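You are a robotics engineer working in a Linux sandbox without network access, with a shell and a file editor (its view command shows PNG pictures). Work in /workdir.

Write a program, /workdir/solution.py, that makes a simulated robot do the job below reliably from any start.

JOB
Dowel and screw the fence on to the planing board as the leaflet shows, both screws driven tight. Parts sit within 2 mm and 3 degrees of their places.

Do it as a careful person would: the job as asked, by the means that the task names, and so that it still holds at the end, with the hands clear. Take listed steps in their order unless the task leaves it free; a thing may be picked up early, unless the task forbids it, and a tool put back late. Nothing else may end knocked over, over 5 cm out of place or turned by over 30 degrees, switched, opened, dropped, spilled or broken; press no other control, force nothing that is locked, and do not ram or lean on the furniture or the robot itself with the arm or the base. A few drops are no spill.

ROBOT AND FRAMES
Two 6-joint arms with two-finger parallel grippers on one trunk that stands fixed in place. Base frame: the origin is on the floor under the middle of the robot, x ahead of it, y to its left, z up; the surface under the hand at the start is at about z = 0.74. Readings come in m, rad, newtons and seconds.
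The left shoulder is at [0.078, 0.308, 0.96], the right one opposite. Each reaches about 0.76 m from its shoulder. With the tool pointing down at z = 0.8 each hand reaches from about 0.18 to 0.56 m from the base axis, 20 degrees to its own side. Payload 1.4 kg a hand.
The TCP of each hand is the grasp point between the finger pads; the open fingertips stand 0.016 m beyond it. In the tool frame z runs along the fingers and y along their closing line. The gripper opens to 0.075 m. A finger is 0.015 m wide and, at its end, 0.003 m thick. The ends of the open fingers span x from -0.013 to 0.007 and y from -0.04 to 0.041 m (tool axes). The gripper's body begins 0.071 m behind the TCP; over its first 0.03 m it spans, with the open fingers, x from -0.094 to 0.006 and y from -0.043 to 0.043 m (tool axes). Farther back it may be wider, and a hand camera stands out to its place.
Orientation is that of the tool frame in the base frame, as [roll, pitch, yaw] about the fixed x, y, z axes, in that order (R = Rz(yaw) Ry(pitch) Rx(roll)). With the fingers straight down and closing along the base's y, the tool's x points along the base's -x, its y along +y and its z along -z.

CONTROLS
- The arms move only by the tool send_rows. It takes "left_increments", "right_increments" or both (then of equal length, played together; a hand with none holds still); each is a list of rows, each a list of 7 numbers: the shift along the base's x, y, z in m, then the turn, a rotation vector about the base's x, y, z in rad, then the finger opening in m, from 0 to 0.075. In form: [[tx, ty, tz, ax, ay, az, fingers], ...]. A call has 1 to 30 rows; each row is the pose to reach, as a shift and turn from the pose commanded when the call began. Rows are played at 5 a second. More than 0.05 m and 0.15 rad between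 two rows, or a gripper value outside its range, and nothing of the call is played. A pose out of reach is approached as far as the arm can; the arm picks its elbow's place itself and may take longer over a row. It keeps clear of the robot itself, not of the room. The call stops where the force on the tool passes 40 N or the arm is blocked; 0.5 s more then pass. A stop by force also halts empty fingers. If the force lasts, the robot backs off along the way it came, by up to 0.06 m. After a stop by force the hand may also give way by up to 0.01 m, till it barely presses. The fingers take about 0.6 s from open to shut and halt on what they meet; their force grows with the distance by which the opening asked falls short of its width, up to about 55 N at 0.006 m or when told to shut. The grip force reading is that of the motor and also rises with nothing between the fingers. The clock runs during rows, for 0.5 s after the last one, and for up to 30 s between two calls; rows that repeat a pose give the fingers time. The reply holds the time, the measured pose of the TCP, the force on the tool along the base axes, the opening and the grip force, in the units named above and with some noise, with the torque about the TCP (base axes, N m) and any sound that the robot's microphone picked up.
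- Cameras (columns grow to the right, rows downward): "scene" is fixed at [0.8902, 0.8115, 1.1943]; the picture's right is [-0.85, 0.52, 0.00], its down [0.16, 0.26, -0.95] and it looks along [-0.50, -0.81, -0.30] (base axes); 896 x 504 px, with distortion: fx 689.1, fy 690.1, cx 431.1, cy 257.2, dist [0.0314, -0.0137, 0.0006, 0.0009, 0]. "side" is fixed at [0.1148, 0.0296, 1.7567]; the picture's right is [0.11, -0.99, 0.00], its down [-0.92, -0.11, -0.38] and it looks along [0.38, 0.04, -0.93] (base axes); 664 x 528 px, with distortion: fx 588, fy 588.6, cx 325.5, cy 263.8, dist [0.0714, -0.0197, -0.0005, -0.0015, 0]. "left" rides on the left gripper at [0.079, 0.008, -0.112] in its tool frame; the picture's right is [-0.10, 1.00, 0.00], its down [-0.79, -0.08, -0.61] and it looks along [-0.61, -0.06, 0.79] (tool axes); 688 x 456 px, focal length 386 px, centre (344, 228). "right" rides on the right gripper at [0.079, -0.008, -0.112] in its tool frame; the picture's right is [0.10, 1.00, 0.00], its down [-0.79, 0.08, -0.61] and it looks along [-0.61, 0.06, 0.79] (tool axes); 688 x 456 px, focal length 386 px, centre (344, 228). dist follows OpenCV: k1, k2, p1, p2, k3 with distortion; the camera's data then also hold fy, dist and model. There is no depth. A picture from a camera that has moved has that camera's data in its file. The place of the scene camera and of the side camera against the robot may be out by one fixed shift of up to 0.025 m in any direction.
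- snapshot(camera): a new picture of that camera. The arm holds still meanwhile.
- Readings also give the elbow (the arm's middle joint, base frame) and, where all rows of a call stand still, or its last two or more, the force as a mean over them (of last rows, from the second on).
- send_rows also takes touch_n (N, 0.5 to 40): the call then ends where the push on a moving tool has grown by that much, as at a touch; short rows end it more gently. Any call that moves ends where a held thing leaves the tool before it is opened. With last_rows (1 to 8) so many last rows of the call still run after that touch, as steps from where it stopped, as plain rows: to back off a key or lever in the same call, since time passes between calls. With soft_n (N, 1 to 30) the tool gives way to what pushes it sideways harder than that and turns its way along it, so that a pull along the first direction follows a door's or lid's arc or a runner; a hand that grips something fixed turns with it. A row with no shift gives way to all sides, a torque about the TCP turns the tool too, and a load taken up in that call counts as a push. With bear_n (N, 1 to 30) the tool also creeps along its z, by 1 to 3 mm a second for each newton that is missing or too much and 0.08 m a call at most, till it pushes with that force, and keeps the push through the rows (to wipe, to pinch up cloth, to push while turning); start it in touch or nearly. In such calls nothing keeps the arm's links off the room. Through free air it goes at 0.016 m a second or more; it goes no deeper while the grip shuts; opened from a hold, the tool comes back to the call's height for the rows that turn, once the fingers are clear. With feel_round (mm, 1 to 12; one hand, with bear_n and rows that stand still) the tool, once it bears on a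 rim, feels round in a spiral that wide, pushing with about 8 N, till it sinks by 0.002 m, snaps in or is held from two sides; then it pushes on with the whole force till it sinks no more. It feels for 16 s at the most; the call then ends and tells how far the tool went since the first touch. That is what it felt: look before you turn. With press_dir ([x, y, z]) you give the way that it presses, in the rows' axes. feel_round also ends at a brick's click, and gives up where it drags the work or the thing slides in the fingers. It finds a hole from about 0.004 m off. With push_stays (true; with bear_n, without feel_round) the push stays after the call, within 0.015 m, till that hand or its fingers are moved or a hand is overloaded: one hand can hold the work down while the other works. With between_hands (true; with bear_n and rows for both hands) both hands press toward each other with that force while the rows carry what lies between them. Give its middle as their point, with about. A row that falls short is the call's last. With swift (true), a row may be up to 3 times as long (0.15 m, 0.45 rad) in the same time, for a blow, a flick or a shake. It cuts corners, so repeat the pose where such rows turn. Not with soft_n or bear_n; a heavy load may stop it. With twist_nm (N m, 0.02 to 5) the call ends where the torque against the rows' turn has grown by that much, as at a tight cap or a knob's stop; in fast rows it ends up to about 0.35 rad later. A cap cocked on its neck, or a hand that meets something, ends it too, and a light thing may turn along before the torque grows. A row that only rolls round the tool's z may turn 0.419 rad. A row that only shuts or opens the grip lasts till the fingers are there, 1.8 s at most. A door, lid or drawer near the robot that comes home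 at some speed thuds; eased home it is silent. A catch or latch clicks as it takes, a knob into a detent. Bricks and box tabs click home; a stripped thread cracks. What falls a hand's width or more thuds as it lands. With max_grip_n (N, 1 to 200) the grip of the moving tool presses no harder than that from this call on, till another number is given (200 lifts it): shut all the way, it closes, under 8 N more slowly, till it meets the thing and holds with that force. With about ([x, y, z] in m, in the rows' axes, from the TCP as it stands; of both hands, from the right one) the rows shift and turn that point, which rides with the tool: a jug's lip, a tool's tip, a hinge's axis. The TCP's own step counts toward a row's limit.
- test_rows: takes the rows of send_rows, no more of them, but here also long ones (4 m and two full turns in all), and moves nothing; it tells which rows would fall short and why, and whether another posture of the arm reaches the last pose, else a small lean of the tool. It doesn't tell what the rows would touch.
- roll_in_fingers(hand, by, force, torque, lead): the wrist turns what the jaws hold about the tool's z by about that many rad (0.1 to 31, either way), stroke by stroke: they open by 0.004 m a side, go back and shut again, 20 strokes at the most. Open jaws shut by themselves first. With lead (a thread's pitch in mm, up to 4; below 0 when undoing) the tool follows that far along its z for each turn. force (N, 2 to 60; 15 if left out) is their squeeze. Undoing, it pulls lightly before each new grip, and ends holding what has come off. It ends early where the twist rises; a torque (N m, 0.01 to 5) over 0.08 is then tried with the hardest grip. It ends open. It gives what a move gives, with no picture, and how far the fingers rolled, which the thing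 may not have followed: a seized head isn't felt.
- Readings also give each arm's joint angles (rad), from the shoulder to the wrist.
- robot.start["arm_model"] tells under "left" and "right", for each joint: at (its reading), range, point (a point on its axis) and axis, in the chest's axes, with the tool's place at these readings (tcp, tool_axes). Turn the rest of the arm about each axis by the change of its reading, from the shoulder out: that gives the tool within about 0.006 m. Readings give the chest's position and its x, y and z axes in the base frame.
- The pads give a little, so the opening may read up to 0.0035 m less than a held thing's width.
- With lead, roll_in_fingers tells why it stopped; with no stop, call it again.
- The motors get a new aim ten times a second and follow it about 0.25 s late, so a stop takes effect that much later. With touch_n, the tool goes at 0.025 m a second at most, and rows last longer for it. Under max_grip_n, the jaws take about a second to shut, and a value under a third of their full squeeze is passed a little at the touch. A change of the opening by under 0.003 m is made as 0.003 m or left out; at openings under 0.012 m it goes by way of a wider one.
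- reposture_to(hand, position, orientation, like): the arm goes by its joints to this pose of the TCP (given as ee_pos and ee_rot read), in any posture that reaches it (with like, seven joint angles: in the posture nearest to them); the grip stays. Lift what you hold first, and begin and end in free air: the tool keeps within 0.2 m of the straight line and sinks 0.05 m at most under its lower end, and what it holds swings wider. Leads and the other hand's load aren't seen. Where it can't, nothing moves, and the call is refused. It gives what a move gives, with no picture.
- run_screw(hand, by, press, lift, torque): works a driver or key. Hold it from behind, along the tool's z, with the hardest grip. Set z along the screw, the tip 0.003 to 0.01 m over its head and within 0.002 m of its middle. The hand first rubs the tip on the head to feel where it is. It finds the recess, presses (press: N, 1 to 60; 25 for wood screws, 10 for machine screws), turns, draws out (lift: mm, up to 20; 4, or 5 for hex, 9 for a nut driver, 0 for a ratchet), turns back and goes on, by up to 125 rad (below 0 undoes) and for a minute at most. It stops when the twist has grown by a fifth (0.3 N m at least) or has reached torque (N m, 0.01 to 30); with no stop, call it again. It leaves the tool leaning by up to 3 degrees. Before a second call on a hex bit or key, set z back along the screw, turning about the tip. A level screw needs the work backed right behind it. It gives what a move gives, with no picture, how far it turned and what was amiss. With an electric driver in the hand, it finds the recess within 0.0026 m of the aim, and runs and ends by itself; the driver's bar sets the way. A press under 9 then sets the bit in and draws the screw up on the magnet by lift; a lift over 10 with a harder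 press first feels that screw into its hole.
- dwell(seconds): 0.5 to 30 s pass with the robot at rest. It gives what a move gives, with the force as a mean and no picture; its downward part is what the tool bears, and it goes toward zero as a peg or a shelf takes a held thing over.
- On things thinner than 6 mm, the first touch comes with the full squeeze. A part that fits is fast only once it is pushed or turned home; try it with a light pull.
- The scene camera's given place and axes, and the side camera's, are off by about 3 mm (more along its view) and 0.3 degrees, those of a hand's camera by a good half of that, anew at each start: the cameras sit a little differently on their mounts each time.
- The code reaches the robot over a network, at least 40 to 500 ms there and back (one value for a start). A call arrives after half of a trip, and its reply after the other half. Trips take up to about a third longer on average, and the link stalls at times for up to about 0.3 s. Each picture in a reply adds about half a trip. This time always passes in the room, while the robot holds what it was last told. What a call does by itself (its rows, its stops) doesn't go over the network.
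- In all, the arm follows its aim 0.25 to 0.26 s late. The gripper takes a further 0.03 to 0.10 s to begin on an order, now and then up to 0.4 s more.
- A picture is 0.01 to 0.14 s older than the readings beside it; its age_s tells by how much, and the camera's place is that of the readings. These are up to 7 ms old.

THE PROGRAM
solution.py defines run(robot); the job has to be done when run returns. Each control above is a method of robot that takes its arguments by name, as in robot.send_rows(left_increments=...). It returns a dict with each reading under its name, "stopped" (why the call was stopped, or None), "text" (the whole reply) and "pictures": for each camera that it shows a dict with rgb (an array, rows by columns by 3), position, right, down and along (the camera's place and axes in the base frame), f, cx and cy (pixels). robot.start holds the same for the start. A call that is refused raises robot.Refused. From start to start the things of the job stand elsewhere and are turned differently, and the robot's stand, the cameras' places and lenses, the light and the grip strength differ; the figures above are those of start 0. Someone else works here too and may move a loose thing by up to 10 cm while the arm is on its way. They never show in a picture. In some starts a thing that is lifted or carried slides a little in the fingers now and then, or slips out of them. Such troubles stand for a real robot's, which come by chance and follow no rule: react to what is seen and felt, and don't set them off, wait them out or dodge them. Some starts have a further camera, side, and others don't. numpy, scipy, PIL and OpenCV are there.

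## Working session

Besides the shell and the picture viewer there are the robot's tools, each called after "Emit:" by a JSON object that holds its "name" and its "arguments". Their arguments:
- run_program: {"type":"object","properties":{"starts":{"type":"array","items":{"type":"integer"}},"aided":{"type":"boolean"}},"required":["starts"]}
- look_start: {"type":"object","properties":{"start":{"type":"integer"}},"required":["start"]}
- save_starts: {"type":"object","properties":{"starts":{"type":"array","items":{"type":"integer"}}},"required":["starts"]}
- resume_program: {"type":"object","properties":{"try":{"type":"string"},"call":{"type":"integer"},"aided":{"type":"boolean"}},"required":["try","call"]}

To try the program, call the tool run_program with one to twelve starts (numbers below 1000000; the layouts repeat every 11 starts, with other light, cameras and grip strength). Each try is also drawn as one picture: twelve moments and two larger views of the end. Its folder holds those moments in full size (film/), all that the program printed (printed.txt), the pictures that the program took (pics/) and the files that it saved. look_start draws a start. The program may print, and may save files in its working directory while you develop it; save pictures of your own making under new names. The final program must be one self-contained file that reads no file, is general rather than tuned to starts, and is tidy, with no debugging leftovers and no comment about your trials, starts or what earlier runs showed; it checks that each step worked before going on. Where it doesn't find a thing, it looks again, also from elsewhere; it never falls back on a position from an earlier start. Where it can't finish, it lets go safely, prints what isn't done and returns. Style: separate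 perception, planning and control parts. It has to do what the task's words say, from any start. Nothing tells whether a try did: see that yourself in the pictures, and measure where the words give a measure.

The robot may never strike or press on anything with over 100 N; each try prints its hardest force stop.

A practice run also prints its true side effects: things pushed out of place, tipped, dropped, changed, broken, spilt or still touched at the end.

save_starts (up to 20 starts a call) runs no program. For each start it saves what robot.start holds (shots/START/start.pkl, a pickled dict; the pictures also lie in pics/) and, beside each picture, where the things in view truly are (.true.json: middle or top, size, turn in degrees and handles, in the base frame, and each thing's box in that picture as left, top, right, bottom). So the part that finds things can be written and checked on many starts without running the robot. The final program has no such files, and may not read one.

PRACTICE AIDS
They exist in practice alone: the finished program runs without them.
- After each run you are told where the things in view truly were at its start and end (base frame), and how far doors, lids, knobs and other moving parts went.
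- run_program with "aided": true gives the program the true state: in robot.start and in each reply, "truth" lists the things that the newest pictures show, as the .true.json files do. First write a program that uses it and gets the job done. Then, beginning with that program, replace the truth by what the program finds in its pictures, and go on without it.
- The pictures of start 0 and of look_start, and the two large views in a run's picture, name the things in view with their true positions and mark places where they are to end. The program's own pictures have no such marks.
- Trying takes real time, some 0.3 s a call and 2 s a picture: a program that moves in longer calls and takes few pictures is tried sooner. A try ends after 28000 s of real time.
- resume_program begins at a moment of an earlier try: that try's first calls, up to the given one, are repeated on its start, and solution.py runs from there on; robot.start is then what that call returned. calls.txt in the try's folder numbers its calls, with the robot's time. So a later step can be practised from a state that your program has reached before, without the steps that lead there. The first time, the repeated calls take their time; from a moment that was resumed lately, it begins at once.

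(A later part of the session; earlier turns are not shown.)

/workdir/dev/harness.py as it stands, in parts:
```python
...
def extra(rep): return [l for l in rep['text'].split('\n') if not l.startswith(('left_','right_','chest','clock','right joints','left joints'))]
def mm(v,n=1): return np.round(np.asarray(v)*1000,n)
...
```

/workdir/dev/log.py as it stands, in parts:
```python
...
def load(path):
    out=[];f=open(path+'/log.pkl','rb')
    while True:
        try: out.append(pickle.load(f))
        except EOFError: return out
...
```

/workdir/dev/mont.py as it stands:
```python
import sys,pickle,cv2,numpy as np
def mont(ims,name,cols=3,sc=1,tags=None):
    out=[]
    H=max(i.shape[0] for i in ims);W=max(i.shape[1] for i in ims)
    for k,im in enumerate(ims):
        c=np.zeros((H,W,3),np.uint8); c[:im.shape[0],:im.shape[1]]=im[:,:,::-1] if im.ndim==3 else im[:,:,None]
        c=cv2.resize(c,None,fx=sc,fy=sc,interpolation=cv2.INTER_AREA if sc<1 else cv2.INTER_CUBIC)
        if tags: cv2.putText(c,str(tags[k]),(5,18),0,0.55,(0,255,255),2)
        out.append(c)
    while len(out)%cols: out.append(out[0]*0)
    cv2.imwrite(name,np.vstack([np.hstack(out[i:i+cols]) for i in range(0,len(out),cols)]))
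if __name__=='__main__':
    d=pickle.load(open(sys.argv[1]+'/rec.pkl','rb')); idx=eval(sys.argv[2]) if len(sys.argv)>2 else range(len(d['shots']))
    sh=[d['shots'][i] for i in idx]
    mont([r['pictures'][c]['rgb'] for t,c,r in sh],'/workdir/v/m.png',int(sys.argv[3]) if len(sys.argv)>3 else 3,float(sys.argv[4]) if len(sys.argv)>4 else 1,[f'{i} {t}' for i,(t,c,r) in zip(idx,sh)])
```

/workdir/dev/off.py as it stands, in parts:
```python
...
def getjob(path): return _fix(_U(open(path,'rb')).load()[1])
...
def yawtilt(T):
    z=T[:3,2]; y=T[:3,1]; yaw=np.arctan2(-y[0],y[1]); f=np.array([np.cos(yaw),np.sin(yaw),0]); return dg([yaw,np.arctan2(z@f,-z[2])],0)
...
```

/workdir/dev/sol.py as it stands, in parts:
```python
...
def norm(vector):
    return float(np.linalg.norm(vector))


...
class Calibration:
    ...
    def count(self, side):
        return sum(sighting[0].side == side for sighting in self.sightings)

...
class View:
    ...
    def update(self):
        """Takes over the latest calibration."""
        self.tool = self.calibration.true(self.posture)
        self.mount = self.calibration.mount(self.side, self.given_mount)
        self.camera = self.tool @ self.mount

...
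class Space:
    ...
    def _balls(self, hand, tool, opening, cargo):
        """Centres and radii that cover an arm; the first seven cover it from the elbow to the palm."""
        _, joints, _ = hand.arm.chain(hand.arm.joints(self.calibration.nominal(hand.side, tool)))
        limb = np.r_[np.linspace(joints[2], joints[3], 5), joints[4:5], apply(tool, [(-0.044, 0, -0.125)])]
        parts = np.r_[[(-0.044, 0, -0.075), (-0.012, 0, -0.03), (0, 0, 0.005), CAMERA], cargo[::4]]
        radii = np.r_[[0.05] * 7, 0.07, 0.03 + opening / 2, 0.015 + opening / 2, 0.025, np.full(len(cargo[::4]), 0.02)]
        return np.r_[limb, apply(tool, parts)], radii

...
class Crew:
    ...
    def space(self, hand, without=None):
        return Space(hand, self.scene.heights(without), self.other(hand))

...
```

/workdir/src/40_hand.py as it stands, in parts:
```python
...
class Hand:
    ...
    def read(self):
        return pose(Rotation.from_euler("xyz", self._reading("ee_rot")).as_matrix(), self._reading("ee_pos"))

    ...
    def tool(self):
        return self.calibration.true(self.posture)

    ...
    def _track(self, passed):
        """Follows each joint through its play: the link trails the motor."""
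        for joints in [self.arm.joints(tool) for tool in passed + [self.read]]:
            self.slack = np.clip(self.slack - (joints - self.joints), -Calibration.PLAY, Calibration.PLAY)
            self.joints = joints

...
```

```bash
cd /workdir; cat src/22_things.py src/24_scene.py
```

```text
# =============================================================================
# Perception: the things of the job
# =============================================================================

# Each box has its frame's origin under its middle; a dowel's is in its middle, with x along it.
BED_SIZE = np.array([0.19, 0.26, 0.024])
BED_STEP, BED_REBATE = -0.045, 0.016
BED_TOP = TABLE + BED_SIZE[2]
FENCE_SIZE = np.array([0.14, 0.04, 0.022])
FENCE_SEAT = pose(place=(0.025, -0.085, BED_SIZE[2]))
SCREW_HOLES = np.array([(-0.020, 0, FENCE_SIZE[2]), (0.020, 0, FENCE_SIZE[2])])
DOWEL_HOLES = apply(FENCE_SEAT, [(-0.053, 0, 0), (0.053, 0, 0)])
DOWEL_RADIUS, DOWEL_LENGTH, DOWEL_PROUD = 0.004, 0.030, 0.014
DOWEL_SIZE = np.array([DOWEL_LENGTH, 2 * DOWEL_RADIUS, 2 * DOWEL_RADIUS])
DOWEL_SKIN = np.array([(x * DOWEL_LENGTH, DOWEL_RADIUS * np.cos(a), DOWEL_RADIUS * np.sin(a))
                       for x in (-0.49, 0.49) for a in np.arange(12) * np.pi / 6])
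STAND_SIZE = np.array([0.12, 0.03, 0.032])
STAND_HEADS = np.array([(0.015, 0, 0.041), (0.045, 0, 0.041)])
HEAD_RADIUS, THREAD_RADIUS, SCREW_BELOW = 0.004, 0.0015, 0.032
BLOCK_SIZE = np.array([0.19, 0.07, 0.07])
BLOCK_BIT = np.array([-0.0425, 0.0, 0.006])
# The driver's frame has its origin in the bit's tip and z up its shaft.
SHAFT_RADIUS, BIT_RADIUS, DRIVER_GRIP, DRIVER_WEIGHT = 0.003, 0.0023, 0.150, 3.2
DRIVER_SKIN = np.array([(radius * np.cos(a), radius * np.sin(a), z) for a in np.arange(4) * np.pi / 2
                        for z, radius in ((0, 0), (0.04, 0.003), (0.09, 0.02), (0.13, 0.025), (0.17, 0.025), (0.22, 0.025))])
RECESS = 0.003
PANEL = Shape()
PANEL.face((-0.0213, -0.013, 0.126), (-0.0213, 0.013, 0.190), (-1, 0, 0), 0.0012)
PANEL.sharp = False


def bed_shape():
    shape = Shape()
    x, y, z = BED_SIZE * (0.5, 0.5, 1)
    shape.face((BED_STEP, -y, z), (x, y, z), UP)
    shape.face((-x, -y, BED_REBATE), (BED_STEP, y, BED_REBATE), UP, skip=[(1, 0, 0)])
    for sign in (-1, 1):
        shape.edge((sign * x, -y, 0), (sign * x, y, 0), (sign, 0, 0), -UP, 0.01)
        shape.edge((-x, sign * y, 0), (x, sign * y, 0), (0, sign, 0), -UP, 0.01)
    for centre in DOWEL_HOLES:
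        shape.hole(centre, DOWEL_RADIUS)
    for centre in apply(FENCE_SEAT, SCREW_HOLES * (1, 1, 0)):
        shape.hole(centre, 0.00135, 6)
    return shape


def corners(frame, size):
    return apply(frame, np.array(list(itertools.product((-0.5, 0.5), (-0.5, 0.5), (0, 1)))) * size)


def box_skin(size):
    """Points over a box's foot and top."""
    return np.mgrid[-0.5:0.5:7j, -0.5:0.5:2j, 0:1:2j].reshape(3, -1).T * size


def flattened(frame, height=TABLE):
    return flat_pose(*frame[:2, 3], yaw_of(frame), height)


def share_of(view, mask, points, least=0.3):
    """How much of the points that the view shows lies on the mask; None if it shows too few."""
    pixels = view.project(points)
    shown = view.shows(pixels)
    return float(sample(mask.astype(np.float32), pixels[shown]).mean()) if shown.mean() > least else None


class Box:
    """A box-like thing, and how to find it in views."""

    def __init__(self, name, size, shape, colour, least):
        self.name, self.size, self.shape, self.colour, self.least = name, size, shape, colour, least

    def top(self, frame):
        grid = np.mgrid[-0.4:0.4:9j, -0.3:0.3:3j, 1:1:1j].reshape(3, -1).T
        return apply(frame, grid * self.size)

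    def votes(self, view):
        """The pixels that speak for it (1) and against it (-1)."""
        return 1.0 * view.timber - view.bench

    def plausible(self, view, frame):
        return (share_of(view, getattr(view, self.colour), self.top(frame), 0.1) or 0) > 0.45

    def recognised(self, view, frame):
        """Whether a view tells it from other things."""
        return self.plausible(view, frame)

    def spot(self, view, frame, shift=0.003, turn=2 * DEG, doubt=1.0, covered=None):
        """Its fit near a pose, or None."""
        fit = locate(view, self.shape, frame, lying(view, frame, shift, turn, doubt), view.timber, self.votes(view), covered)
        return fit if fit.share > self.least and fit.matched > 35 and self.plausible(view, fit.world) else None

    def guesses(self, views):
        found = search_box(views, lambda view: 1.0 * view.wood - view.bare, self.size, 3)
        return [frame @ pose(rot_z(turn)) for frame in found for turn in (0, np.pi)]

    def search(self, views, doubt=2.0):
        """Its best fit anywhere, or None."""
        fits = []
        for frame in self.guesses(views):
            shown = [view for view in views if self.recognised(view, frame)]
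            for view in sorted(shown, key=lambda view: -self._sight(view, frame))[:2]:
                fit = self.spot(view, frame, 0.006, 4 * DEG, doubt)
                if fit and self.recognised(view, fit.world):
                    fits.append(fit)
        return max(fits, key=lambda fit: fit.score, default=None)

    def _sight(self, view, frame):
        ray = frame[:3, 3] - view.camera[:3, 3]
        return view.shows(view.project(apply(frame, self.shape.points))).mean() ** 2 * -ray[2] / norm(ray) ** 1.5


class Fence(Box):
    def guesses(self, views):
        return [frame for height in (TABLE, BED_TOP) for frame in search_box(views, self.votes, self.size, 2, height)]

    def held(self, view, expected):
        """Its fit between the fingers, or None."""
        fit = locate(view, self.shape, view.tool @ expected, spread((0.004, 0.001, 0.004), (1 * DEG, 4 * DEG, 1 * DEG)),
                     view.timber, self.votes(view))
        return fit if fit.share > self.least and fit.matched > 25 else None

    def votes(self, view):
        return 1.0 * view.walnut - (view.bare | (view.wood & (view.light > 0.3)))


class Stand(Box):
    """The screws' stand. Other parts have its size, so it is known by the heads that it still holds."""

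    def recognised(self, view, frame):
        return self.plausible(view, frame) and any(find_head(view, head) is not None for head in apply(frame, STAND_HEADS))

    def guesses(self, views):
        found = search_box(views, lambda view: 1.0 * (view.timber | view.steel) - view.bare, self.size, 40)
        return [frame @ pose(rot_z(turn)) for frame in found for turn in (0, np.pi)]


class Block(Box):
    """The tool block, known by the electric driver's green body above it."""

    def guesses(self, views):
        evidence = sum(Plan.warp(view, 2.0 * view.green - ~view.hidden, TABLE + height)
                       for view in views for height in (0.13, 0.16, 0.19, 0.215))
        evidence = ndimage.uniform_filter(evidence, 15)
        if evidence.max() < 1.5:
            return []
        place = Plan.places(np.unravel_index(np.argmax(evidence), evidence.shape))
        frames = [flat_pose(*place, yaw) @ pose(place=-BLOCK_BIT * (1, 1, 0)) for yaw in np.arange(0, 360, 6) * DEG]
        tops = sum(Plan.warp(view, view.wood * 1.0 - 2 * view.bench, TABLE + self.size[2]) for view in views)
        return [max(frames, key=lambda frame: tops[Plan.footprint(frame, self.size)].sum())]


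BED = Box("bed", BED_SIZE, bed_shape(), "wood", 0.8)
FENCE = Fence("fence", FENCE_SIZE, Shape.box(FENCE_SIZE, [(x, 0.004) for x in SCREW_HOLES[:, 0]]), "walnut", 0.55)
STAND = Stand("stand", STAND_SIZE, Shape.box(STAND_SIZE, [(-0.045, 0.004), (-0.015, 0.004)]), "timber", 0.55)
BLOCK = Block("block", BLOCK_SIZE, Shape.box(BLOCK_SIZE, pitch=0.006), "timber", 0.5)


def find_fingertips(views):
    """The pixel of the shut fingers' apex; they are what stays dark from view to view."""
    left, top = np.round(views[0].project_held(FINGERTIP)).astype(int) - (25, 18)
    patch = np.max([view.rgb[top:top + 50, left:left + 50, 0] for view in views], 0)
    dark, light = np.percentile(patch[40:], 10), np.median(patch[:6])
    cover = np.clip((light - patch) / (light - dark + 1e-6), 0, 1)
    solid = cover > 0.6
    rows = np.flatnonzero(solid.sum(1) >= 3)
    if light < 1.6 * dark or not len(rows) or not 6 < rows[0] < 32 or solid[rows[0] + 3].sum() > 18:
        return None
    return np.array([left + np.nonzero(solid[rows[0] + 1:rows[0] + 5])[1].mean(), top + rows[0] - 0.5])


def find_head(view, near, within=0.007):
    """The middle of a screw's head near a point and at its height, or None."""
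    cell = 0.0005
    span = int((within + 2 * HEAD_RADIUS) / cell)
    grid = np.stack(np.mgrid[-span:span + 1, -span:span + 1], -1) * cell
    pixels = view.project(near + np.pad(grid, ((0, 0), (0, 0), (0, 1))))
    if view.shows(pixels[span - 10:span + 11, span - 10:span + 11]).mean() < 0.9:
        return None
    radius = np.linalg.norm(grid, axis=-1)
    disc, ring = radius < HEAD_RADIUS, (radius > 1.3 * HEAD_RADIUS) & (radius < 1.9 * HEAD_RADIUS)
    grey = sample(grow(view.steel, 1) * np.clip((view.blue - 0.02) / 0.18, 0, 1), pixels)
    score = cv2.filter2D(grey, -1, disc / disc.sum() - ring / ring.sum())
    score[radius > within] = 0
    if score.max() < 0.4:
        return None
    best = score > 0.9 * score.max()
    return near + np.r_[grid[best].mean(0), 0]


def fit_dowel(view, frame, shift, turn, on_bench):
    """The fit of a dowel that lies near a pose."""
    shape = Shape.rod(apply(inverse(frame), view.camera[:3, 3]), DOWEL_RADIUS, DOWEL_LENGTH)
    masks = (~view.bench, ~view.timber) if on_bench else (~view.gripper, None)
    return fit_shape(view, shape, inverse(view.tool) @ frame, lying(view, frame, shift, turn, 0.05), *masks, reaches=(4, 3, 2, 2))


def dowels_on_bench(view):
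    """Fits of the small wooden things on the bench that have a dowel's size."""
    height = TABLE + DOWEL_RADIUS
    count, labels, stats, _ = cv2.connectedComponentsWithStats(view.timber.astype(np.uint8))
    fits = []
    for label in range(1, count):
        if not 40 < stats[label, cv2.CC_STAT_AREA] < 6000:
            continue
        blob = labels == label
        around = grow(blob, 5) & ~grow(blob, 2)
        pixels = np.argwhere(blob)[:, ::-1].astype(float)
        if view.bench[around].mean() < 0.6 or not view.shows(pixels).all():
            continue
        points = view.on_level(pixels, height)
        if np.ptp(points, axis=0).max() > 0.07:
            continue
        middle = points.mean(0)
        for axis in np.linalg.svd(points - middle, full_matrices=False)[2][:2]:
            fit = fit_dowel(view, flat_pose(*middle[:2], np.arctan2(axis[1], axis[0]), height), 0.003, 15 * DEG, True)
            outline = view.outline(view.project(apply(fit.world, DOWEL_SKIN)))
            fit.overlap = (outline & blob).sum() / (outline | blob).sum()
            if fit.overlap > 0.62 and fit.share > 0.5:
                fits.append(fit)
                break
    return fits


def dowel_on_bed(view, bed, taken):
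    """The fit of a dowel that lies on the bed, or None. Wood on wood shows only by its shading."""
    cell = 0.001
    half = (BED_SIZE[:2] / 2 / cell).astype(int)
    grid = np.stack(np.mgrid[-half[0]:half[0] + 1, -half[1]:half[1] + 1], -1) * cell
    level = np.where(grid[..., :1] < BED_STEP, BED_REBATE, BED_SIZE[2]) + DOWEL_RADIUS
    pixels = view.project(apply(bed, np.concatenate([grid, level], -1)))
    usable = view.shows(pixels) & (sample(view.timber.astype(np.float32), pixels) > 0.5)
    for hole in taken:
        usable &= np.linalg.norm(grid - hole[:2], axis=-1) > 0.014
    flat = sample(view.rgb, pixels)
    flat[~usable] = np.median(flat[usable], 0) if usable.any() else 0
    flat = flat.astype(np.uint8)
    odd = np.abs(np.log((flat + 4.0) / (cv2.medianBlur(flat, 25) + 4.0))).mean(-1)
    odd = (np.minimum(odd, 0.2) * usable).astype(np.float32)
    near = np.stack(np.mgrid[-26:27, -26:27], -1) * cell
    yaws, scores = np.arange(0, 180, 10) * DEG, []
    for yaw in yaws:
        along, across = np.abs(near @ rot_z(yaw)[:2, :2]).transpose(2, 0, 1)
        inner = (along < 0.015) & (across < 0.004)
        ends, sides = (along > 0.018) & (along < 0.026) & (across < 0.004), (along < 0.015) & (np.abs(across - 0.01) < 0.003)
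        scores.append(cv2.filter2D(odd, -1, inner / inner.sum() - 0.7 * ends / ends.sum() - 0.7 * sides / sides.sum()))
    best, turn = np.max(scores, 0), np.argmax(scores, 0)
    peaks = np.argwhere((best == ndimage.maximum_filter(best, 15)) & (best > 0.03))
    fits = []
    for peak in sorted(map(tuple, peaks), key=lambda peak: -best[peak])[:3]:
        guess = bed @ flat_pose(*grid[peak], yaws[turn[peak]], level[peak][0])
        fits += [fit_dowel(view, guess @ pose(place=(x, y, 0)), 0.002, 6 * DEG, False)
                 for x in (-0.002, 0.002) for y in (-0.0015, 0, 0.0015)]
    return max((fit for fit in fits if fit.share > 0.6 and fit.matched > 20), key=lambda fit: fit.score, default=None)


def held_dowel(view, expected):
    """A dowel's pose in the tool frame, seen end on between the fingers and over the bench; None if it sits askew."""
    cell, span, face = 0.0001, 130, 0.00285
    across = np.array([0.0, 1.0, 0.0])
    axes = np.array([np.cross(expected[:3, 0], across), across])
    grid = np.stack(np.mgrid[-span:span + 1, -60:61], -1) * cell
    pixels = view.project_held(apply(expected, (-DOWEL_LENGTH / 2, 0, 0)) + grid @ axes)
    radius = np.linalg.norm(np.mgrid[-40:41, -40:41] * cell, axis=0)
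    inner, outer = np.abs(radius - face + 0.0004) < 0.0004, np.abs(radius - face - 0.0004) < 0.0004
    score = cv2.filter2D(np.sqrt(sample(view.rgb[..., 0].copy(), pixels) / 255), -1, inner / inner.sum() - outer / outer.sum())
    score[:, :40] = score[:, -40:] = 0
    row, column = np.unravel_index(np.argmax(score), score.shape)
    labels, _ = ndimage.label(sample(view.red, pixels[:, column - 15:column + 16]).mean(1) > 0.17)
    extent = np.sum(labels == labels[row]) * cell
    note("held", mm(extent), mm(grid[row, column]), round(float(score.max()), 3))
    if not labels[row] or not 0.0055 < extent < 0.0098:
        return None
    return shifted(expected, grid[row, column] @ axes)


def held_driver(view, expected):
    """The driver's pose in the tool frame, from the black panel on its green body; None if that doesn't show."""
    dark = (view.red > -0.15) & (view.light < -0.1)
    slide = spread((0.008, 0.0015, 0.008), (0.7 * DEG, 4 * DEG, 0.7 * DEG))
    fits = (fit_shape(view, PANEL, expected @ pose(place=-UP * sunk), slide, dark, view.green, (24, 12, 5, 3, 2))
            for sunk in (0, 0.01, -0.01, 0.02))
    foot = np.linspace((-0.0213, -0.01, 0.126), (-0.0213, 0.01, 0.126), 9)
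    for fit in fits:
        sides = [share_of(view, mask, apply(fit.world, foot + UP * step)) or 0 for mask, step in ((dark, 0.0015), (view.green, -0.0015))]
        if fit.matched > 45 and min(sides) > 0.7:
            return fit
    return None


def across(view, point):
    """The level direction across the line of sight to a point."""
    return unit(np.cross(UP, point - view.camera[:3, 3]))


def rod_evidence(view, driver, low, high, radius, offsets):
    """For each offset across the line of sight, the evidence of a rod between two heights on the driver's axis."""
    axis = apply(driver, np.outer(np.arange(low, high, 0.001), UP))
    pixels = view.project(axis[:, None] + offsets[:, None] * across(view, driver[:3, 3]))
    shown, cell = view.shows(pixels), offsets[1] - offsets[0]
    colour = ndimage.uniform_filter1d(np.log(sample(view.rgb, pixels) + 12), 5, axis=0)
    step = np.linalg.norm(ndimage.gaussian_filter1d(colour, 0.0003 / cell, axis=1, order=1), axis=-1) / cell
    edges = shown * step / (step + 90)
    sides, beyond = ([ndimage.shift(edges, (0, sign * round(reach / cell)), order=0) for sign in (-1, 1)]
                     for reach in (radius, radius + 0.0022))
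    return (np.sqrt(sides[0] * sides[1]) - 0.2 * (beyond[0] + beyond[1])).sum(0) / np.maximum(shown.sum(0), len(axis) / 2)


def find_shaft(view, driver):
    """How far across the line of sight the bit is from where it is expected, or None. Bare steel shows by its edges."""
    offsets = np.linspace(-0.02, 0.02, 201)
    upper, middle, bit = (rod_evidence(view, driver, *part, offsets) for part in
                          ((0.045, 0.083, SHAFT_RADIUS), (0.019, 0.045, SHAFT_RADIUS), (0.006, 0.017, BIT_RADIUS)))
    whole = (0.4 * upper + 0.4 * middle + 0.2 * bit) * (np.abs(offsets) < 0.014)
    note("shaft", round(whole.max(), 2))
    if whole.max() < 0.3:
        return None
    lower = (0.15 * upper + 0.55 * middle + 0.3 * bit) * (np.abs(offsets - offsets[np.argmax(whole)]) < 0.003)
    return np.average(offsets, weights=np.maximum(lower - 0.8 * lower.max(), 0))


def screw_on_bit(view, driver, offset):
    """Whether a screw hangs on the bit, which shows at that offset."""
    evidence = rod_evidence(view, driver, -0.030, -0.008, THREAD_RADIUS, offset + np.linspace(-0.01, 0.01, 101))[35:66].max()
    note("screw on bit", round(evidence, 2))
    return evidence > 0.48


class Scene:
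    """What is known of the bench: where the things are, and how high the rest stands."""

    LEVELS = (0.036, 0.024, 0.012, 0.0)
    UNSEEN = 0.048

    def __init__(self, calibration):
        self.calibration = calibration
        self.frames = {}
        self.dowels = []
        self.filled = []
        self.driver_home = True
        self.clutter = np.full(Plan.SHAPE, self.UNSEEN, np.float32)
        self.green = np.zeros(Plan.SHAPE, bool)

    def __getitem__(self, box):
        return self.frames.get(box.name)

    def need(self, box):
        if self[box] is None:
            raise Trouble(f"the {box.name} has not been found")
        return self[box]

    def place(self, box, frame):
        """Notes where a box lies; it is no longer part of the clutter."""
        on_bed = box is FENCE and self.over_bed(frame[:3, 3])
        self.frames[box.name] = flattened(frame, BED_TOP if on_bed else TABLE)
        self.clutter[Plan.footprint(frame, box.size + 0.014)] = 0

    def over_bed(self, point):
        return self[BED] is not None and bool(np.all(np.abs(apply(inverse(self[BED]), point)[:2]) < BED_SIZE[:2] / 2))

    def bed_points(self):
        """Points over the bed and over the strip before it."""
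        grid = np.mgrid[-0.8:0.5:4j, -0.5:0.5:4j, 1:1:1j].reshape(3, -1).T
        return apply(self[BED], grid * BED_SIZE)

    def sight_bed(self, view, covered=None):
        """The bed's pose as a near view shows it."""
        fit = BED.spot(view, self[BED], covered=covered)
        if fit is None:
            raise Trouble("the bed is no longer where it was")
        note("bed", fit.matched, fit.expected, mm(fit.world[:3, 3] - self[BED][:3, 3]), dg(difference(fit.world, self[BED])[3:]))
        self.place(BED, fit.world)
        return fit.world

    def forget_dowel(self, dowel):
        self.dowels = [other for other in self.dowels if other is not dowel]

    def sight_dowel(self, view, dowel):
        """A loose dowel's pose as a near view shows it."""
        fits = [fit for fit in dowels_on_bench(view) if gap(fit.world, dowel)[0] < 0.015]
        fit = fits[0] if fits else fit_dowel(view, dowel, 0.003, 5 * DEG, not self.over_bed(dowel[:3, 3]))
        if fit.share < 0.4:
            if (share_of(view, view.bench, apply(dowel, DOWEL_SKIN / 2)) or 0) > 0.5:
                raise Trouble("the dowel is no longer where it was")
            return dowel
        seen = flat_pose(*fit.world[:2, 3], yaw_of(dowel) + wrap(yaw_of(fit.world) - yaw_of(dowel), np.pi), dowel[2, 3])
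        self.forget_dowel(dowel)
        self.dowels.append(seen)
        return seen

    def sight_dowel_on_bed(self, view, bed):
        """The pose of a dowel that lies on the bed, from a view and the bed's fit in it; or None."""
        self.dowels = [other for other in self.dowels if not self.over_bed(other[:3, 3])]
        fit = dowel_on_bed(view, bed.world, DOWEL_HOLES)
        if fit is None:
            return None
        local = inverse(bed.world) @ fit.world
        level = BED_REBATE if local[0, 3] < BED_STEP else BED_SIZE[2]
        self.dowels.append(self[BED] @ flattened(local, level + DOWEL_RADIUS))
        note("on bed", mm(local[:3, 3]), dg(yaw_of(local)), round(fit.share, 2))
        return self.dowels[-1]

    def carve(self, view):
        """Where the bench shows, nothing stands in the line of sight."""
        bare = ~grow(~view.bare, 1)
        for level in self.LEVELS:
            seen = Plan.warp(view, bare, TABLE + level) > 0.5
            self.clutter[seen] = np.minimum(self.clutter[seen], level)
        self.green |= Plan.warp(view, ~grow(~view.bench, 2), TABLE) > 0.5

    def bare_spots(self, near):
        """Points of the bench with only bench round them, the nearest first."""
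        free = ~grow(~self.green | (self.heights() > 0), 7)
        spots = Plan.places(6 * np.argwhere(free[::6, ::6]))
        spots = np.c_[spots, np.full(len(spots), TABLE)]
        return spots[np.argsort(np.linalg.norm(spots - near, axis=1))]

    def calibrate(self, view):
        """Fits the bed in a view, if it shows well, and improves the calibration by it."""
        doubt = (8, 4, 3)[min(2, self.calibration.count(view.side))]
        fit = None
        if self[BED] is not None:
            if view.shows(view.project(apply(self[BED], BED.shape.points))).mean() < 0.3:
                return
            fit = BED.spot(view, self[BED], 0.001, 0.2 * DEG, doubt)
        fit = fit or BED.search([view], doubt)
        if fit and fit.share > 0.87:
            self.frames[BED.name] = self.calibration.add_bed(view, fit)

    def take_stock(self, views, boxes):
        """Looks for these boxes and for the loose dowels in the views of a survey."""
        for view in views:
            view.update()
            self.carve(view)
        self.clutter[:np.argmax(self.green.sum(1) > 60)] = 0
        for box in boxes:
            fit = box.search(views)
            if fit:
                self.place(box, fit.world)
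        if self[BED] is not None:
            self.place(BED, self[BED])
            self.dowels = self._loose_dowels(views)

    def _loose_dowels(self, views):
        sightings = [(view, fit) for view in views for fit in dowels_on_bench(view)]
        sightings.sort(key=lambda pair: norm(pair[1].world[:3, 3] - pair[0].camera[:3, 3]) / pair[1].overlap ** 2)
        found = []
        for view, fit in sightings:
            frame = flattened(fit.world, TABLE + DOWEL_RADIUS)
            core = apply(frame, np.outer((-0.006, 0, 0.006), (1, 0, 0)))
            later = views[views.index(view) + 1:]
            gone = any((share_of(other, ~grow(~other.bench, 6), core) or 0) > 0.9 for other in later)
            if not gone and self._could_be_dowel(frame) and all(gap(frame, other)[0] > 0.015 for other in found):
                found.append(frame)
        return found

    def _could_be_dowel(self, frame):
        place = frame[:3, 3]
        return place[0] < 0.8 and not self.over_bed(place) and self.clutter[self._cell(place)] < self.UNSEEN

    @staticmethod
    def _cell(point):
        return tuple(np.clip(np.round(Plan.cells(point)).astype(int), 0, np.array(Plan.SHAPE) - 1))

    def heights(self, without=None):
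        """How high things stand over the bench, with some margin round them. One thing may be left out."""
        heights = cv2.morphologyEx(self.clutter, cv2.MORPH_OPEN, np.ones((5, 5), np.uint8))

        def stamp(frame, size, top):
            covered = Plan.footprint(frame, np.array([*size[:2], 0]))
            heights[covered] = np.maximum(heights[covered], top)

        for frame in self.dowels:
            if frame is not without:
                stamp(frame, DOWEL_SIZE, frame[2, 3] + DOWEL_RADIUS - TABLE)
        if self[BED] is not None:
            stamp(self[BED], BED_SIZE, BED_REBATE)
            stamp(self[BED] @ pose(place=((BED_SIZE[0] / 2 + BED_STEP) / 2, 0, 0)),
                  (BED_SIZE[0] / 2 - BED_STEP, BED_SIZE[1]), BED_SIZE[2])
            for hole in self.filled:
                stamp(self[BED] @ pose(place=DOWEL_HOLES[hole]), (0.008, 0.008), BED_SIZE[2] + DOWEL_LENGTH / 2)
        for box, extra in ((FENCE, 0), (STAND, 0.009), (BLOCK, 0)):
            if self[box] is not None and box is not without:
                stamp(self[box], box.size, self[box][2, 3] - TABLE + box.size[2] + extra)
        if self[BLOCK] is None:
            stamp(flat_pose(0.7, -0.35, 0), (0.4, 0.45), 0.24)
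        else:
            stamp(self[BLOCK] @ pose(place=-BLOCK_BIT), (0.055, 0.055), 0.205)
            if self.driver_home and without is not BLOCK:
                stamp(self[BLOCK] @ pose(place=BLOCK_BIT), (0.07, 0.085), 0.235)
        return cv2.dilate(heights, cv2.getStructuringElement(cv2.MORPH_ELLIPSE, (5, 5)))
```

```bash
cd /workdir; cat dev/harness.py dev/e18.py dev/full.py dev/build.py dev/n dev/off.py dev/ed.py dev/log.py; ls runs/048*; python3 - <<'E'
import pickle,glob
f=glob.glob('/workdir/runs/048*/log.pkl')
print(f)
E
```

```text
import pickle,time,os,traceback,io
np.set_printoptions(precision=4,suppress=True,linewidth=170)
class Rec:
    def __init__(s,robot,base=0): s.r=robot; s.start=robot.start; s.Refused=robot.Refused; s.n=base; s.f=open('log.pkl','wb'); s.put('start',{},robot.start)
    def put(s,n,a,rep):
        r={k:v for k,v in rep.items() if k!='pictures'}
        r['pictures']={c:{**p,'rgb':cv2.imencode('.png',p['rgb'],[cv2.IMWRITE_PNG_COMPRESSION,1])[1]} for c,p in rep.get('pictures',{}).items()}
        r['n']=s.n; pickle.dump((n,a,r),s.f); s.f.flush()
    def __getattr__(s,n):
        def f(**a):
            rep=getattr(s.r,n)(**a); s.n+=1; s.put(n,a,rep); return rep
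        return f
REPORT=True; REC=[None]; NOTES=[None]
def extra(rep): return [l for l in rep['text'].split('\n') if not l.startswith(('left_','right_','chest','clock','right joints','left joints'))]
def mm(v,n=1): return np.round(np.asarray(v)*1000,n)
def dg(v,n=2): return np.round(np.asarray(v)/DEG,n)
def note(*a):
    if NOTES[0] is None: NOTES[0]=open('notes.txt','w')
    print(REC[0].n if REC[0] else '',*a,file=NOTES[0],flush=True)
class _P(pickle.Pickler):
    def persistent_id(s,o):
        if isinstance(o,Rec): return ('rec','')
        if isinstance(o,type) and globals().get(o.__name__) is o: return ('g',o.__name__)
        if isinstance(o,Box): return ('g',o.name.upper())
class _U(pickle.Unpickler):
    def persistent_load(s,p): return REC[0] if p[0]=='rec' else globals()[p[1]]
_look=Hand.look
def _logged(self):
    v=_look(self)
    with open('views.pkl','ab') as f: pickle.dump(dict(n=REC[0].n,side=v.side,read=self.read,posture=v.posture.__dict__,opening=v.opening,terms={k:t.copy() for k,t in self.calibration.terms.items()},held=self.held,bench=dict(self.calibration.bench_colours)),f)
    return v
Hand.look=_logged
def checkpoint(job,tag):
    eyes=job.crew.eyes
    for v in eyes.values():
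        for k in list(v.__dict__):
            if k in ('linear','red','blue','light'): del v.__dict__[k]
    job.crew.link.readings.pop('pictures',None)
    with open(f'{tag}.pkl','wb') as f: _P(f).dump((REC[0].n,job))
    note('CHECKPOINT',tag)
def restore(robot,path):
    REC[0]=Rec(robot); n,job=_U(open(path,'rb')).load(); REC[0].n=n; _fix(job); return job
def _fix(job):
    c=job.crew.calibration
    job.crew.link.__dict__.setdefault('clicks',0)
    for h in (job.crew.left,job.crew.right): h.__dict__.setdefault('adrift',False)
    if not hasattr(c,'bench_colours'): c.bench_colours={'left':(np.array([-.04,-.39]),95),'right':(np.array([-.02,-.345]),100)}
    return job
def start(robot):
    REC[0]=Rec(robot); return REC[0]
def tr(link,names,cam='side'):
    T=link.call('snapshot',camera=cam)['truth']
    note('  T',' | '.join(f"{t['name'][-6:]} {t.get('pivot',t['centre'])} y{t.get('yaw',t.get('now'))} t{t.get('tilt',t.get('axis'))}" for t in T if any(n in t['name'] for n in names)))
    return T
def st(h,tag=''):
    note(tag,'tcp',mm(h.tool[:3,3]),'F',h._reading('ft_force'),'M',np.array(h._reading('moment')),'w',mm(h.opening),h._reading('grasp_force'),extra(h.link.readings))
def guarded(f):
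    def run(robot):
        try: f(robot)
        except Exception as e: note(traceback.format_exc()[-900:]); print('FAILED',repr(e))
    return run
class J: pass
def trace(cls,names,what,cam='scene'):
    for nm in names:
        def wrap_(f,nm=nm):
            def g(self,*a,**k):
                r=f(self,*a,**k); T=self.link.call('snapshot',camera=cam)['truth']
                note(nm,self.push and self.push[0][0][2],mm(self.tool[:3,3]),self._reading('ft_force'),mm(self.opening),'|'.join(f"{t.get('pivot',t['centre'])} y{t.get('yaw')} t{t.get('tilt')}" for t in T if what(t))); return r
            return g
        setattr(cls,nm,wrap_(getattr(cls,nm)))
def where():
    import sys
    return ' < '.join(f'{f.name}:{f.lineno}' for f in traceback.extract_tb(sys.exc_info()[2])[::-1][:5])
def mark(name,L):
    job=J(); job.crew=L['crew']; job.D,job.F,job.S=L['dowelling'],L['fencing'],L['screwing']; S=job.crew.scene
    if name.startswith('find'):
        c=job.crew.calibration; note('sightings',len(c.sightings),'misfit',round(c.misfit),'marks',len(c.marks),'tips',list(c.fingertips),*[(k,*mm(f[:2,3],0).tolist(),float(dg(yaw_of(f),0))) for k,f in S.frames.items() if f is not None],'dowels',*[mm(f[:2,3],0) for f in S.dowels])
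    checkpoint(job,name.replace(' ','')+''); note('clock',job.crew.link.readings['clock'],L['undone'])
_run=run
def truth(self):
    T=self.crew.link.call('snapshot',camera='scene')['truth']
    return T,([t for t in T if 'shaft' in t['name']] or [dict(pivot=[0,0,0],axis=[0,0],now=0)])[0]
def report(self,tag,goal):
    if not REPORT or 'truth' not in self.crew.link.readings: return
    hand=self.hand; T,sh=truth(self)
    sc=min([t for t in T if 'wood screw' in t['name']] or [dict(centre=[0,0,0],yaw=0,tilt=0)],key=lambda t:norm(np.subtract(t['centre'],sh['pivot'])))
    note(tag,mm(apply(hand.tool,self.bit)-apply(goal,self.bit)),dg(difference(hand.tool,goal)[3:],1),'F',hand._reading('ft_force')[2],hand._reading('moment'),'| sh',mm(sh['pivot'],0),sh['axis'][:2],sh['now'],'| sc',mm(sc['centre'],0),sc['yaw'],sc['tilt'],[l for l in extra(self.crew.link.readings) if 'so far' not in l and 'snap' not in l][:0])
    return sh,sc
@guarded
def run(robot):
    job=restore(robot,'/workdir/runs/037_start0/fence.pkl'); crew=job.crew; scene=crew.scene; hand=crew.right; left=crew.left
    scene.place(FENCE,scene[BED]@FENCE_SEAT); hand.adrift=True; hand.lift(.01)
    job.S=S=Screwing(crew)
    for k in (0,1):
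        persist(lambda:S.fit(k),S.recover); checkpoint(job,f'driven{k}')
    persist(S.put_away,S.recover); crew.withdraw()
@guarded
def run(robot): _run(start(robot))
import glob,sys
src=''.join(open(f).read() for f in sorted(glob.glob('/workdir/src/*.py')))
open('/workdir/dev/sol.py','w').write(src)
if len(sys.argv)>1 and sys.argv[1]=='final': open('/workdir/solution.py','w').write(src)
elif len(sys.argv)>1:
    open('/workdir/solution.py','w').write(src+'\n'+open('/workdir/dev/harness.py').read()+'\n'+open(sys.argv[1]).read())
#!/bin/bash
# dev/n [run] : notes
r=${1:-$(ls -d /workdir/runs/* | tail -1)}; [ -d "$r" ] || r=$(ls -d /workdir/runs/$1* | tail -1)
sed 's/  */ /g; s/\[ /[/g; s/ \]/]/g; s/\. / /g; s/\.\]/]/g; s/ \[\]$//' $r/notes.txt | cut -c1-${W:-240}
import sys,pickle,json,glob; sys.path.insert(0,'/workdir/dev')
exec(''.join(open(f).read() for f in sorted(glob.glob('/workdir/src/*.py'))))
exec(open('/workdir/dev/harness.py').read())
from log import load,pic,last; from mont import mont
def note(*a): print('  note',*a)
def getjob(path): return _fix(_U(open(path,'rb')).load()[1])
def allof(path):
    out=[];f=open(path,'rb')
    while True:
        try: out.append(pickle.load(f))
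        except EOFError: return out
def views(run):
    """call number -> function that gives the View as the program had it"""
    L={r['n']:r for n,a,r in load(run)}; out={}
    S=load(sorted(glob.glob('/workdir/runs/018_start0'))[0])[0][2]
    if 'arm_model' in L[min(L)]: S=L[min(L)]
    kin={s:Kinematics(S['arm_model'][s],S['chest position']) for s in ('left','right')}
    for d in allof(run+'/views.pkl'):
        def make(d=d,cal=None):
            if cal is None: cal=Calibration(kin); cal.terms=d['terms']; cal.bench_colours=dict(d.get('bench',{}))
            v=View(pic(L[d['n']]['pictures'][d['side']]),d['read'],Posture(**d['posture']),d['opening'],cal); v.held=d['held']; return v
        out[d['n']]=make
    return out
def paint(v):
    im=v.rgb.copy()*.45
    for m,c in ((v.bench,(0,90,0)),(v.wood,(130,120,0)),(v.walnut,(140,0,0)),(v.floor,(0,0,130)),(v.gripper,(60,0,60))): im[m]+=c
    return im.clip(0,255).astype(np.uint8)
def dots(im,px,c,s=1,r=8):
    for p in np.reshape(px,(-1,2)):
        if np.all(np.abs(p)<3000): cv2.circle(im,tuple(np.round((p+.5)*s*8-4).astype(int)),r,c,-1,cv2.LINE_AA,3)
    return im
def rgb(v,s=1): return cv2.resize(v.rgb.astype(np.uint8),None,fx=s,fy=s,interpolation=cv2.INTER_CUBIC)
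def show(ims,cols=2,scale=1,labels=None): mont(ims,'/workdir/v/m.png',cols,scale,labels or [str(i) for i in range(len(ims))])
def layout(k):
    T={}
    for f in glob.glob(f'/workdir/shots/{k}/pics/*.true.json'):
        for t in json.load(open(f))['things']:
            L=T.setdefault(t['name'],[])
            if not any(np.allclose(t['centre'],u['centre'],atol=.002) for u in L): L.append(t)
    return T
def yawtilt(T):
    z=T[:3,2]; y=T[:3,1]; yaw=np.arctan2(-y[0],y[1]); f=np.array([np.cos(yaw),np.sin(yaw),0]); return dg([yaw,np.arctan2(z@f,-z[2])],0)
def truecrew(k):
    class R: pass
    R.start=pickle.load(open(f'/workdir/shots/{k}/start.pkl','rb')); crew=Crew(R); S=crew.scene; S.clutter[:]=0; S.green[:]=True
    T=pickle.load(open('/workdir/dev/layouts.pkl','rb'))[k]
    for n,L in T.items():
        for t in L:
            if 'size' not in t or 'foot_top_z' not in t: continue
            c=t['centre']; f=flat_pose(c[0],c[1],t['yaw']*DEG)
            if 'bed' in n: S.frames['bed']=flat_pose(c[0],c[1],wrap((t['yaw']-90)*DEG,np.pi))
            elif 'fence' in n: S.frames['fence']=f
            elif n=='tool block': S.frames['block']=f
            elif n=='screw stand': S.frames['stand']=f
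            elif 'dowel' in n: S.dowels.append(flat_pose(c[0],c[1],(t['yaw']+90)*DEG,.744))
            elif 'screw' in n or c[0]>1.1 or abs(c[1])>.58: continue
            else:
                m=Plan.footprint(f,np.array(t['size'])); S.clutter[m]=np.maximum(S.clutter[m],min(.048,t['foot_top_z'][1]-.74))
    W=T.get('wood screw',[])
    if S[STAND] is None and len(W)==2:
        a,b=sorted((np.array(w['centre']) for w in W),key=lambda c:c[0]); y=np.arctan2(*(b-a)[1::-1]); S.frames['stand']=flat_pose(*a[:2],y)@pose(place=(-.015,0,0))
    return crew
def sub(f,a,b,n=1):
    f='/workdir/src/'+[x for x in __import__('os').listdir('/workdir/src') if x.startswith(str(f))][0] if isinstance(f,int) or len(f)<3 else f
    s=open(f).read(); assert s.count(a)>=1,(f,a); assert n==0 or s.count(a)==1,('many',f,a); open(f,'w').write(s.replace(a,b))
def between(f,a,b,new):
    f='/workdir/src/'+[x for x in __import__('os').listdir('/workdir/src') if x.startswith(str(f))][0]
    s=open(f).read(); i=s.index(a); j=s.index(b,i+1) if b else len(s); open(f,'w').write(s[:i]+new+s[j:])
import os,sys,pickle,cv2,numpy as np,glob
sys.path.insert(0,'/workdir/dev')
from mont import mont
def load(path):
    out=[];f=open(path+'/log.pkl','rb')
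    while True:
        try: out.append(pickle.load(f))
        except EOFError: return out
def pic(p): return {**p,'rgb':cv2.imdecode(p['rgb'],1)}
def last(k=1): return sorted(glob.glob('/workdir/runs/*'))[-k]
if __name__=='__main__':
    path=sys.argv[1] if sys.argv[1]!='-' else last()
    L=load(path); sh=[(r.get('n',i),a['camera'],r['pictures'][a['camera']]) for i,(n,a,r) in enumerate(L) if n=='snapshot' and a['camera'] in os.environ.get('CAM','left right')]
    print(path,' '.join(f'{i}{c[0:2]}' for i,c,p in sh))
    sel=eval(sys.argv[2]); sh=sh[sel] if isinstance(sel,slice) else [s for s in sh if s[0] in sel]
    crop=eval(sys.argv[5]) if len(sys.argv)>5 else (0,0,999,999)
    mont([pic(p)['rgb'][crop[1]:crop[3],crop[0]:crop[2]] for i,c,p in sh],'/workdir/v/m.png',int(sys.argv[3]),float(sys.argv[4]),[f'{i}{c}' for i,c,p in sh])
calls.txt
driven0.pkl
driven1.pkl
film
film.png
log.pkl
notes.txt
pics
printed.txt
solution.py
views.pkl
['/workdir/runs/048_start0/log.pkl']
```

```bash
cd /workdir; python3 - <<'E'
import sys; sys.path.insert(0,'dev')
exec(open('dev/off.py').read())
L=load('runs/048_start0')
for n,a,r in L:
    if n=='send_rows' and 'out of reach' in r['text']:
        print(r['n'], extra(r)); print(np.round(r['right_joint angles'],2), r['right_ee_pos'], np.round(a['right_increments'][-1],4), len(a['right_increments']))
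S=load('runs/018_start0')[0][2]
print(S['arm_model']['right']['range'])
E
W=170 dev/n 048 | grep -v -e 'shaft 0' -e outlook | head -60
```

```text
453 ['right hand out of reach, approached as far as the arm can: row 1 (row 1: the arm would meet the other arm; short by 0.004 m and 0.0 rad)', 'stops so far: 9, the hardest at 49 N']
[ 0.08 -0.12  0.    2.37 -0.17  1.57  0.04] [0.4627, -0.2654, 0.9577] [ 0.      0.0011 -0.0051 -0.0019 -0.0006  0.0003  0.    ] 1
571 ['right hand out of reach, approached as far as the arm can: row 1 (row 1: the arm would meet the other arm; short by 0.006 m and 0.0 rad)', 'stops so far: 9, the hardest at 49 N']
[ 0.09 -0.13  0.    2.35 -0.13  1.58  0.04] [0.4631, -0.2648, 0.9634] [ 0.0003 -0.0003 -0.006  -0.0009  0.0009 -0.0008  0.    ] 1
[[-2.58309, 3.01942], [-1.53589, 2.05949], [0.0, 0.0], [0.03491, 3.05433], [-1.53589, 1.53589], [0.03491, 3.10669], [-2.05949, 2.05949]]
387 in hand [-2.5 0.2 1.9] [0.3 0.3 149.4]
397 in hand [0.9 0.2 -1] [1 -0.1 149.7]
403 aim [-2.7 -2]
406 above [-0.1 -0.8 4.6] [-0.1 0.2 0] F -1.7 [-0.04, 0.05, 0.01] | sh [443 81 785] [0.0, 0.01] -0.1 | sc [443 83 763] 11.0 2
408 down [0.3 0.4 0.9] [0.1 -0.2 0] F -2.7 [0.01, 0.09, 0.01] | sh [443 83 781] [0.0, 0.0] -0.1 | sc [444 83 763] 8.0 1
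410 2 [0.2 0.4 -0.3] [0.1 -0.2 0] F -2.1 [0.0, 0.03, 0.01] | sh [443 82 780] [0.0, 0.01] -0.1 | sc [443 82 763] 9.0 2
412 4 [0.6 0.9 0.7] [0.3 -0.3 0] F 0.4 [0.04, 0.01, 0.03] | sh [443 83 780] [0.0, 0.0] -0.1 | sc [443 83 763] 1.0 2
414 6 [0.3 0.5 0.4] [0.1 -0.2 0.1] F 3.0 [-0.02, 0.08, 0.02] | sh [441 81 778] [0.0, 0.01] -41.3 | sc [441 81 763] 7.0 2
416 7 [-1.2 -1.6 -1.4] [-0.3 -0 0.2] F 3.2 [-0.02, 0.03, 0.01] | sh [441 81 778] [0.0, 0.02] -231.2 | sc [441 81 763] 177.0 2
427 up [0 0 0] [0 0 0] F -3.5 [0.05, 0.02, 0.01] | sh [443 82 830] [0.0, 0.01] -356.7 | sc [443 82 814] 46.0 0
427 screw on bit 0.67
431 in hand [2.5 -1.7 7.9] [-0.2 1.1 155.8]
433 in hand [0.9 0.7 -0.5] [0.2 0.2 156.3]
436 screw on bit 0.73
438 screw on bit 0.69
438 aim [-3.8 -1]
441 above [0.5 -0 4] [0.1 -0.1 0.1] F -1.5 [0.01, 0.04, -0.01] | sh [462 -265 824] [-0.01, 0.0] -356.8 | sc [462 -265 808] 6.0 0
453 TROUBLE the right arm's move was cut short (out of reach) play:1599 < line:1634 < settle:1645 < _lead:2281 < _insert:2390
467 screw on bit 0.16
469 screw on bit 0.3
469 aim [-3.4 -0.9]
469 TROUBLE the screw has come off the bit _insert:2384 < fit:2221 < <lambda>:2603 < persist:2480
486 aim [-3.1 -1.5]
494 above [-0.2 0.1 5.2] [0 -0 -0.1] F -3.3 [-0.04, -0.01, -0.02] | sh [470 86 785] [0.0, 0.0] -356.8 | sc [471 86 763] 10.0 0
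496 down [0.1 1.9 0.3] [0.3 -0.1 0.3] F -2.3 [-0.05, 0.03, 0.01] | sh [471 88 781] [-0.01, 0.0] -356.8 | sc [471 87 763] 7.0 3
498 2 [0.8 -0.7 0] [0.1 -0.1 -0] F -0.6 [-0.06, 0.02, -0.03] | sh [471 86 780] [-0.01, 0.0] -356.8 | sc [471 86 763] 10.0 1
500 4 [0.6 -0.1 0.7] [-0 -0.3 0.1] F 1.9 [-0.02, 0.02, 0.01] | sh [471 86 780] [-0.01, 0.01] -356.8 | sc [471 86 763] 5.0 1
502 6 [0.5 0.3 -1.6] [-0.1 -0.3 0] F 3.2 [-0.01, -0.03, -0.01] | sh [471 85 778] [-0.01, 0.01] -448.7 | sc [471 86 763] -42.0 1
504 7 [0.6 0.4 0.1] [-0 -0.4 0.1] F 2.6 [-0.06, -0.09, -0.03] | sh [472 85 778] [-0.01, 0.01] -653.7 | sc [471 86 763] 114.0 2
513 up [0 0 0] [0 0 0] F -3.8 [0.0, 0.0, 0.02] | sh [472 86 827] [0.0, 0.0] -815.3 | sc [472 86 811] -48.0 0
513 screw on bit 0.77
521 screw on bit 0.71
523 screw on bit 0.72
523 aim [-3.8 -0.1]
533 above [6.4 0.4 8.8] [0.1 -1.2 -0] F 1.6 [0.03, 0.02, -0.03] | sh [469 -264 830] [-0.03, 0.0] -815.3 | sc [467 -265 815] -93.0 6
534 sink 7.5 [-17.6 -1.4 -6.4]
544 in hand [-0.9 0.7 0.8] [0 -0.4 155.9]
553 above [0.4 0.2 3.3] [0 -0.1 -0] F -1.8 [-0.04, 0.03, -0.07] | sh [461 -265 823] [0.0, 0.0] -815.3 | sc [460 -253 789] 118.0 87
555 sink 0.7 [-2 -0 -0.8]
561 above [-0.5 -0.4 3.2] [-0.1 0.2 -0.1] F -3.1 [-0.01, 0.0, -0.05] | sh [462 -266 823] [0.0, 0.0] -815.3 | sc [460 -253 789] 118.0 87
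571 TROUBLE the right arm's move was cut short (out of reach) play:1599 < line:1634 < settle:1645 < _lead:2281 < _insert:2390
585 screw on bit 0.12
587 screw on bit 0.36
587 aim [-3 -0.6]
587 TROUBLE the screw has come off the bit _insert:2384 < fit:2221 < <lambda>:2603 < persist:2480
593 TROUBLE no screw is left _pick:2355 < fit:2220 < <lambda>:2603 < persist:2480
593 CHECKPOINT driven0
593 TROUBLE no screw is left _pick:2355 < fit:2220 < <lambda>:2603 < persist:2480
599 TROUBLE no screw is left _pick:2355 < fit:2220 < <lambda>:2603 < persist:2480
605 TROUBLE no screw is left _pick:2355 < fit:2220 < <lambda>:2603 < persist:2480
611 TROUBLE no screw is left _pick:2355 < fit:2220 < <lambda>:2603 < persist:2480
617 TROUBLE no screw is left _pick:2355 < fit:2220 < <lambda>:2603 < persist:2480
617 CHECKPOINT driven1
619 in hand [3.1 -0.7 5.9] [1 0.2 161.7]
626 above [0 0.5 5.2] [-0.1 -0 0.2] F -1.1 [0.01, 0.07, -0.02] | sh [569 -369 818] [-0.01, 0.0] -815.3 | sc [461 -266 779] 8.0 1
628 down [0.4 -0.1 -2.2] [0.2 -0.2 -0.1] F -3.3 [0.03, 0.06, 0.01] | sh [569 -369 810] [-0.01, 0.0] -815.3 | sc [461 -266 779] 8.0 1
630 1 [-3.1 0.2 -3.9] [0.3 0.4 -0.1] F -3.6 [0.01, -0.12, 0.01] | sh [565 -369 805] [0.0, -0.01] -815.3 | sc [461 -266 779] 8.0 1
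632 2 [1.9 -0.3 -2.8] [0.2 -0.2 -0] F -1.6 [-0.05, -0.06, 0.0] | sh [567 -369 802] [-0.01, 0.0] -815.5 | sc [461 -266 779] 8.0 1
639 in [0 0 0] [0 0 0] F -3.4 [0.0, -0.05, 0.02] | sh [567 -370 747] [-0.01, 0.0] -815.4 | sc [461 -266 779] 8.0 1
```

```bash
cd /workdir; python3 - <<'E'
import sys; sys.path.insert(0,'dev')
exec(open('dev/off.py').read())
L=load('runs/048_start0')
job=getjob('runs/048_start0/driven0.pkl'); crew=job.crew
for n,a,r in L:
    if n=='send_rows' and 'out of reach' in r['text']:
        crew.link.readings.update(r)
        for h in (crew.left,crew.right): h._track([])
        print(r['n'], mm(crew.left.tool[:3,3],0), yawtilt(crew.left.tool), r['left_elbow'], r['right_elbow'], mm(crew.right.tool[:3,3],0))
        sp=crew.space(crew.left)
        c,rr=sp._balls(crew.left,crew.left.tool,0,np.zeros((0,3)))
        ap=np.linalg.norm(c[:,None]-sp.others[0],axis=-1)-rr[:,None]-sp.others[1]
        print(mm(ap.min()),np.unravel_index(ap.argmin(),ap.shape)); print(mm(ap[:,:11],0))
import glob
for f in sorted(glob.glob('runs/0[2-4]*/calls.txt')):
    s=open(f).read()
    if 'meet' in s: print(f, s.count('meet'))
E
CAM=scene python3 dev/log.py - "[454,452,451,441,450]" 1 1
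```

```text
453 [ 330. -134.  900.] [ 6. 35.] [0.156, 0.1021, 1.132] [0.0489, -0.3009, 1.222] [ 457. -264.  955.]
25.9 (np.int64(7), np.int64(7))
[[326. 305. 294. 293. 302. 324. 337. 341. 405. 442. 377.]
 [281. 255. 239. 233. 240. 262. 275. 280. 347. 386. 321.]
 [243. 209. 186. 175. 178. 200. 214. 221. 291. 331. 267.]
 [213. 171. 138. 119. 118. 139. 153. 163. 237. 280. 217.]
 [193. 142.  99.  69.  59.  79.  95. 108. 187. 233. 173.]
 [220. 165. 116.  75.  51.  52.  64.  72. 141. 183. 111.]
 [252. 196. 144.  99.  66.  51.  55.  55. 115. 155.  88.]
 [276. 220. 166. 118.  77.  45.  40.  26.  72. 105.  52.]
 [351. 296. 244. 196. 156. 120. 111.  89. 120. 145.  86.]
 [398. 343. 291. 243. 202. 162. 150. 122. 143. 161. 111.]
 [275. 229. 190. 162. 149. 151. 162. 164. 211. 244. 126.]]
571 [ 329. -135.  900.] [ 6. 35.] [0.155, 0.1012, 1.132] [0.0471, -0.3009, 1.2222] [ 457. -263.  961.]
27.1 (np.int64(7), np.int64(7))
[[326. 305. 294. 292. 301. 322. 335. 339. 403. 439. 374.]
 [281. 255. 238. 232. 239. 260. 273. 279. 345. 383. 317.]
 [243. 209. 185. 174. 177. 198. 212. 219. 288. 328. 263.]
 [213. 170. 137. 118. 116. 136. 151. 161. 234. 277. 212.]
 [193. 142.  98.  67.  57.  76.  92. 106. 184. 230. 167.]
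 [220. 166. 116.  76.  52.  52.  64.  71. 139. 181. 106.]
 [252. 197. 145. 100.  68.  52.  56.  55. 114. 153.  83.]
 [277. 221. 168. 119.  80.  47.  41.  27.  72. 104.  48.]
 [352. 297. 246. 199. 160. 123. 114.  92. 121. 145.  86.]
 [398. 344. 293. 246. 206. 166. 154. 125. 145. 162. 111.]
 [275. 230. 192. 165. 154. 155. 165. 166. 212. 245. 125.]]
/workdir/runs/048_start0 406sc 408sc 410sc 412sc 414sc 416sc 427sc 441sc 494sc 496sc 498sc 500sc 502sc 504sc 513sc 533sc 553sc 561sc 626sc 628sc 630sc 632sc 639sc
```

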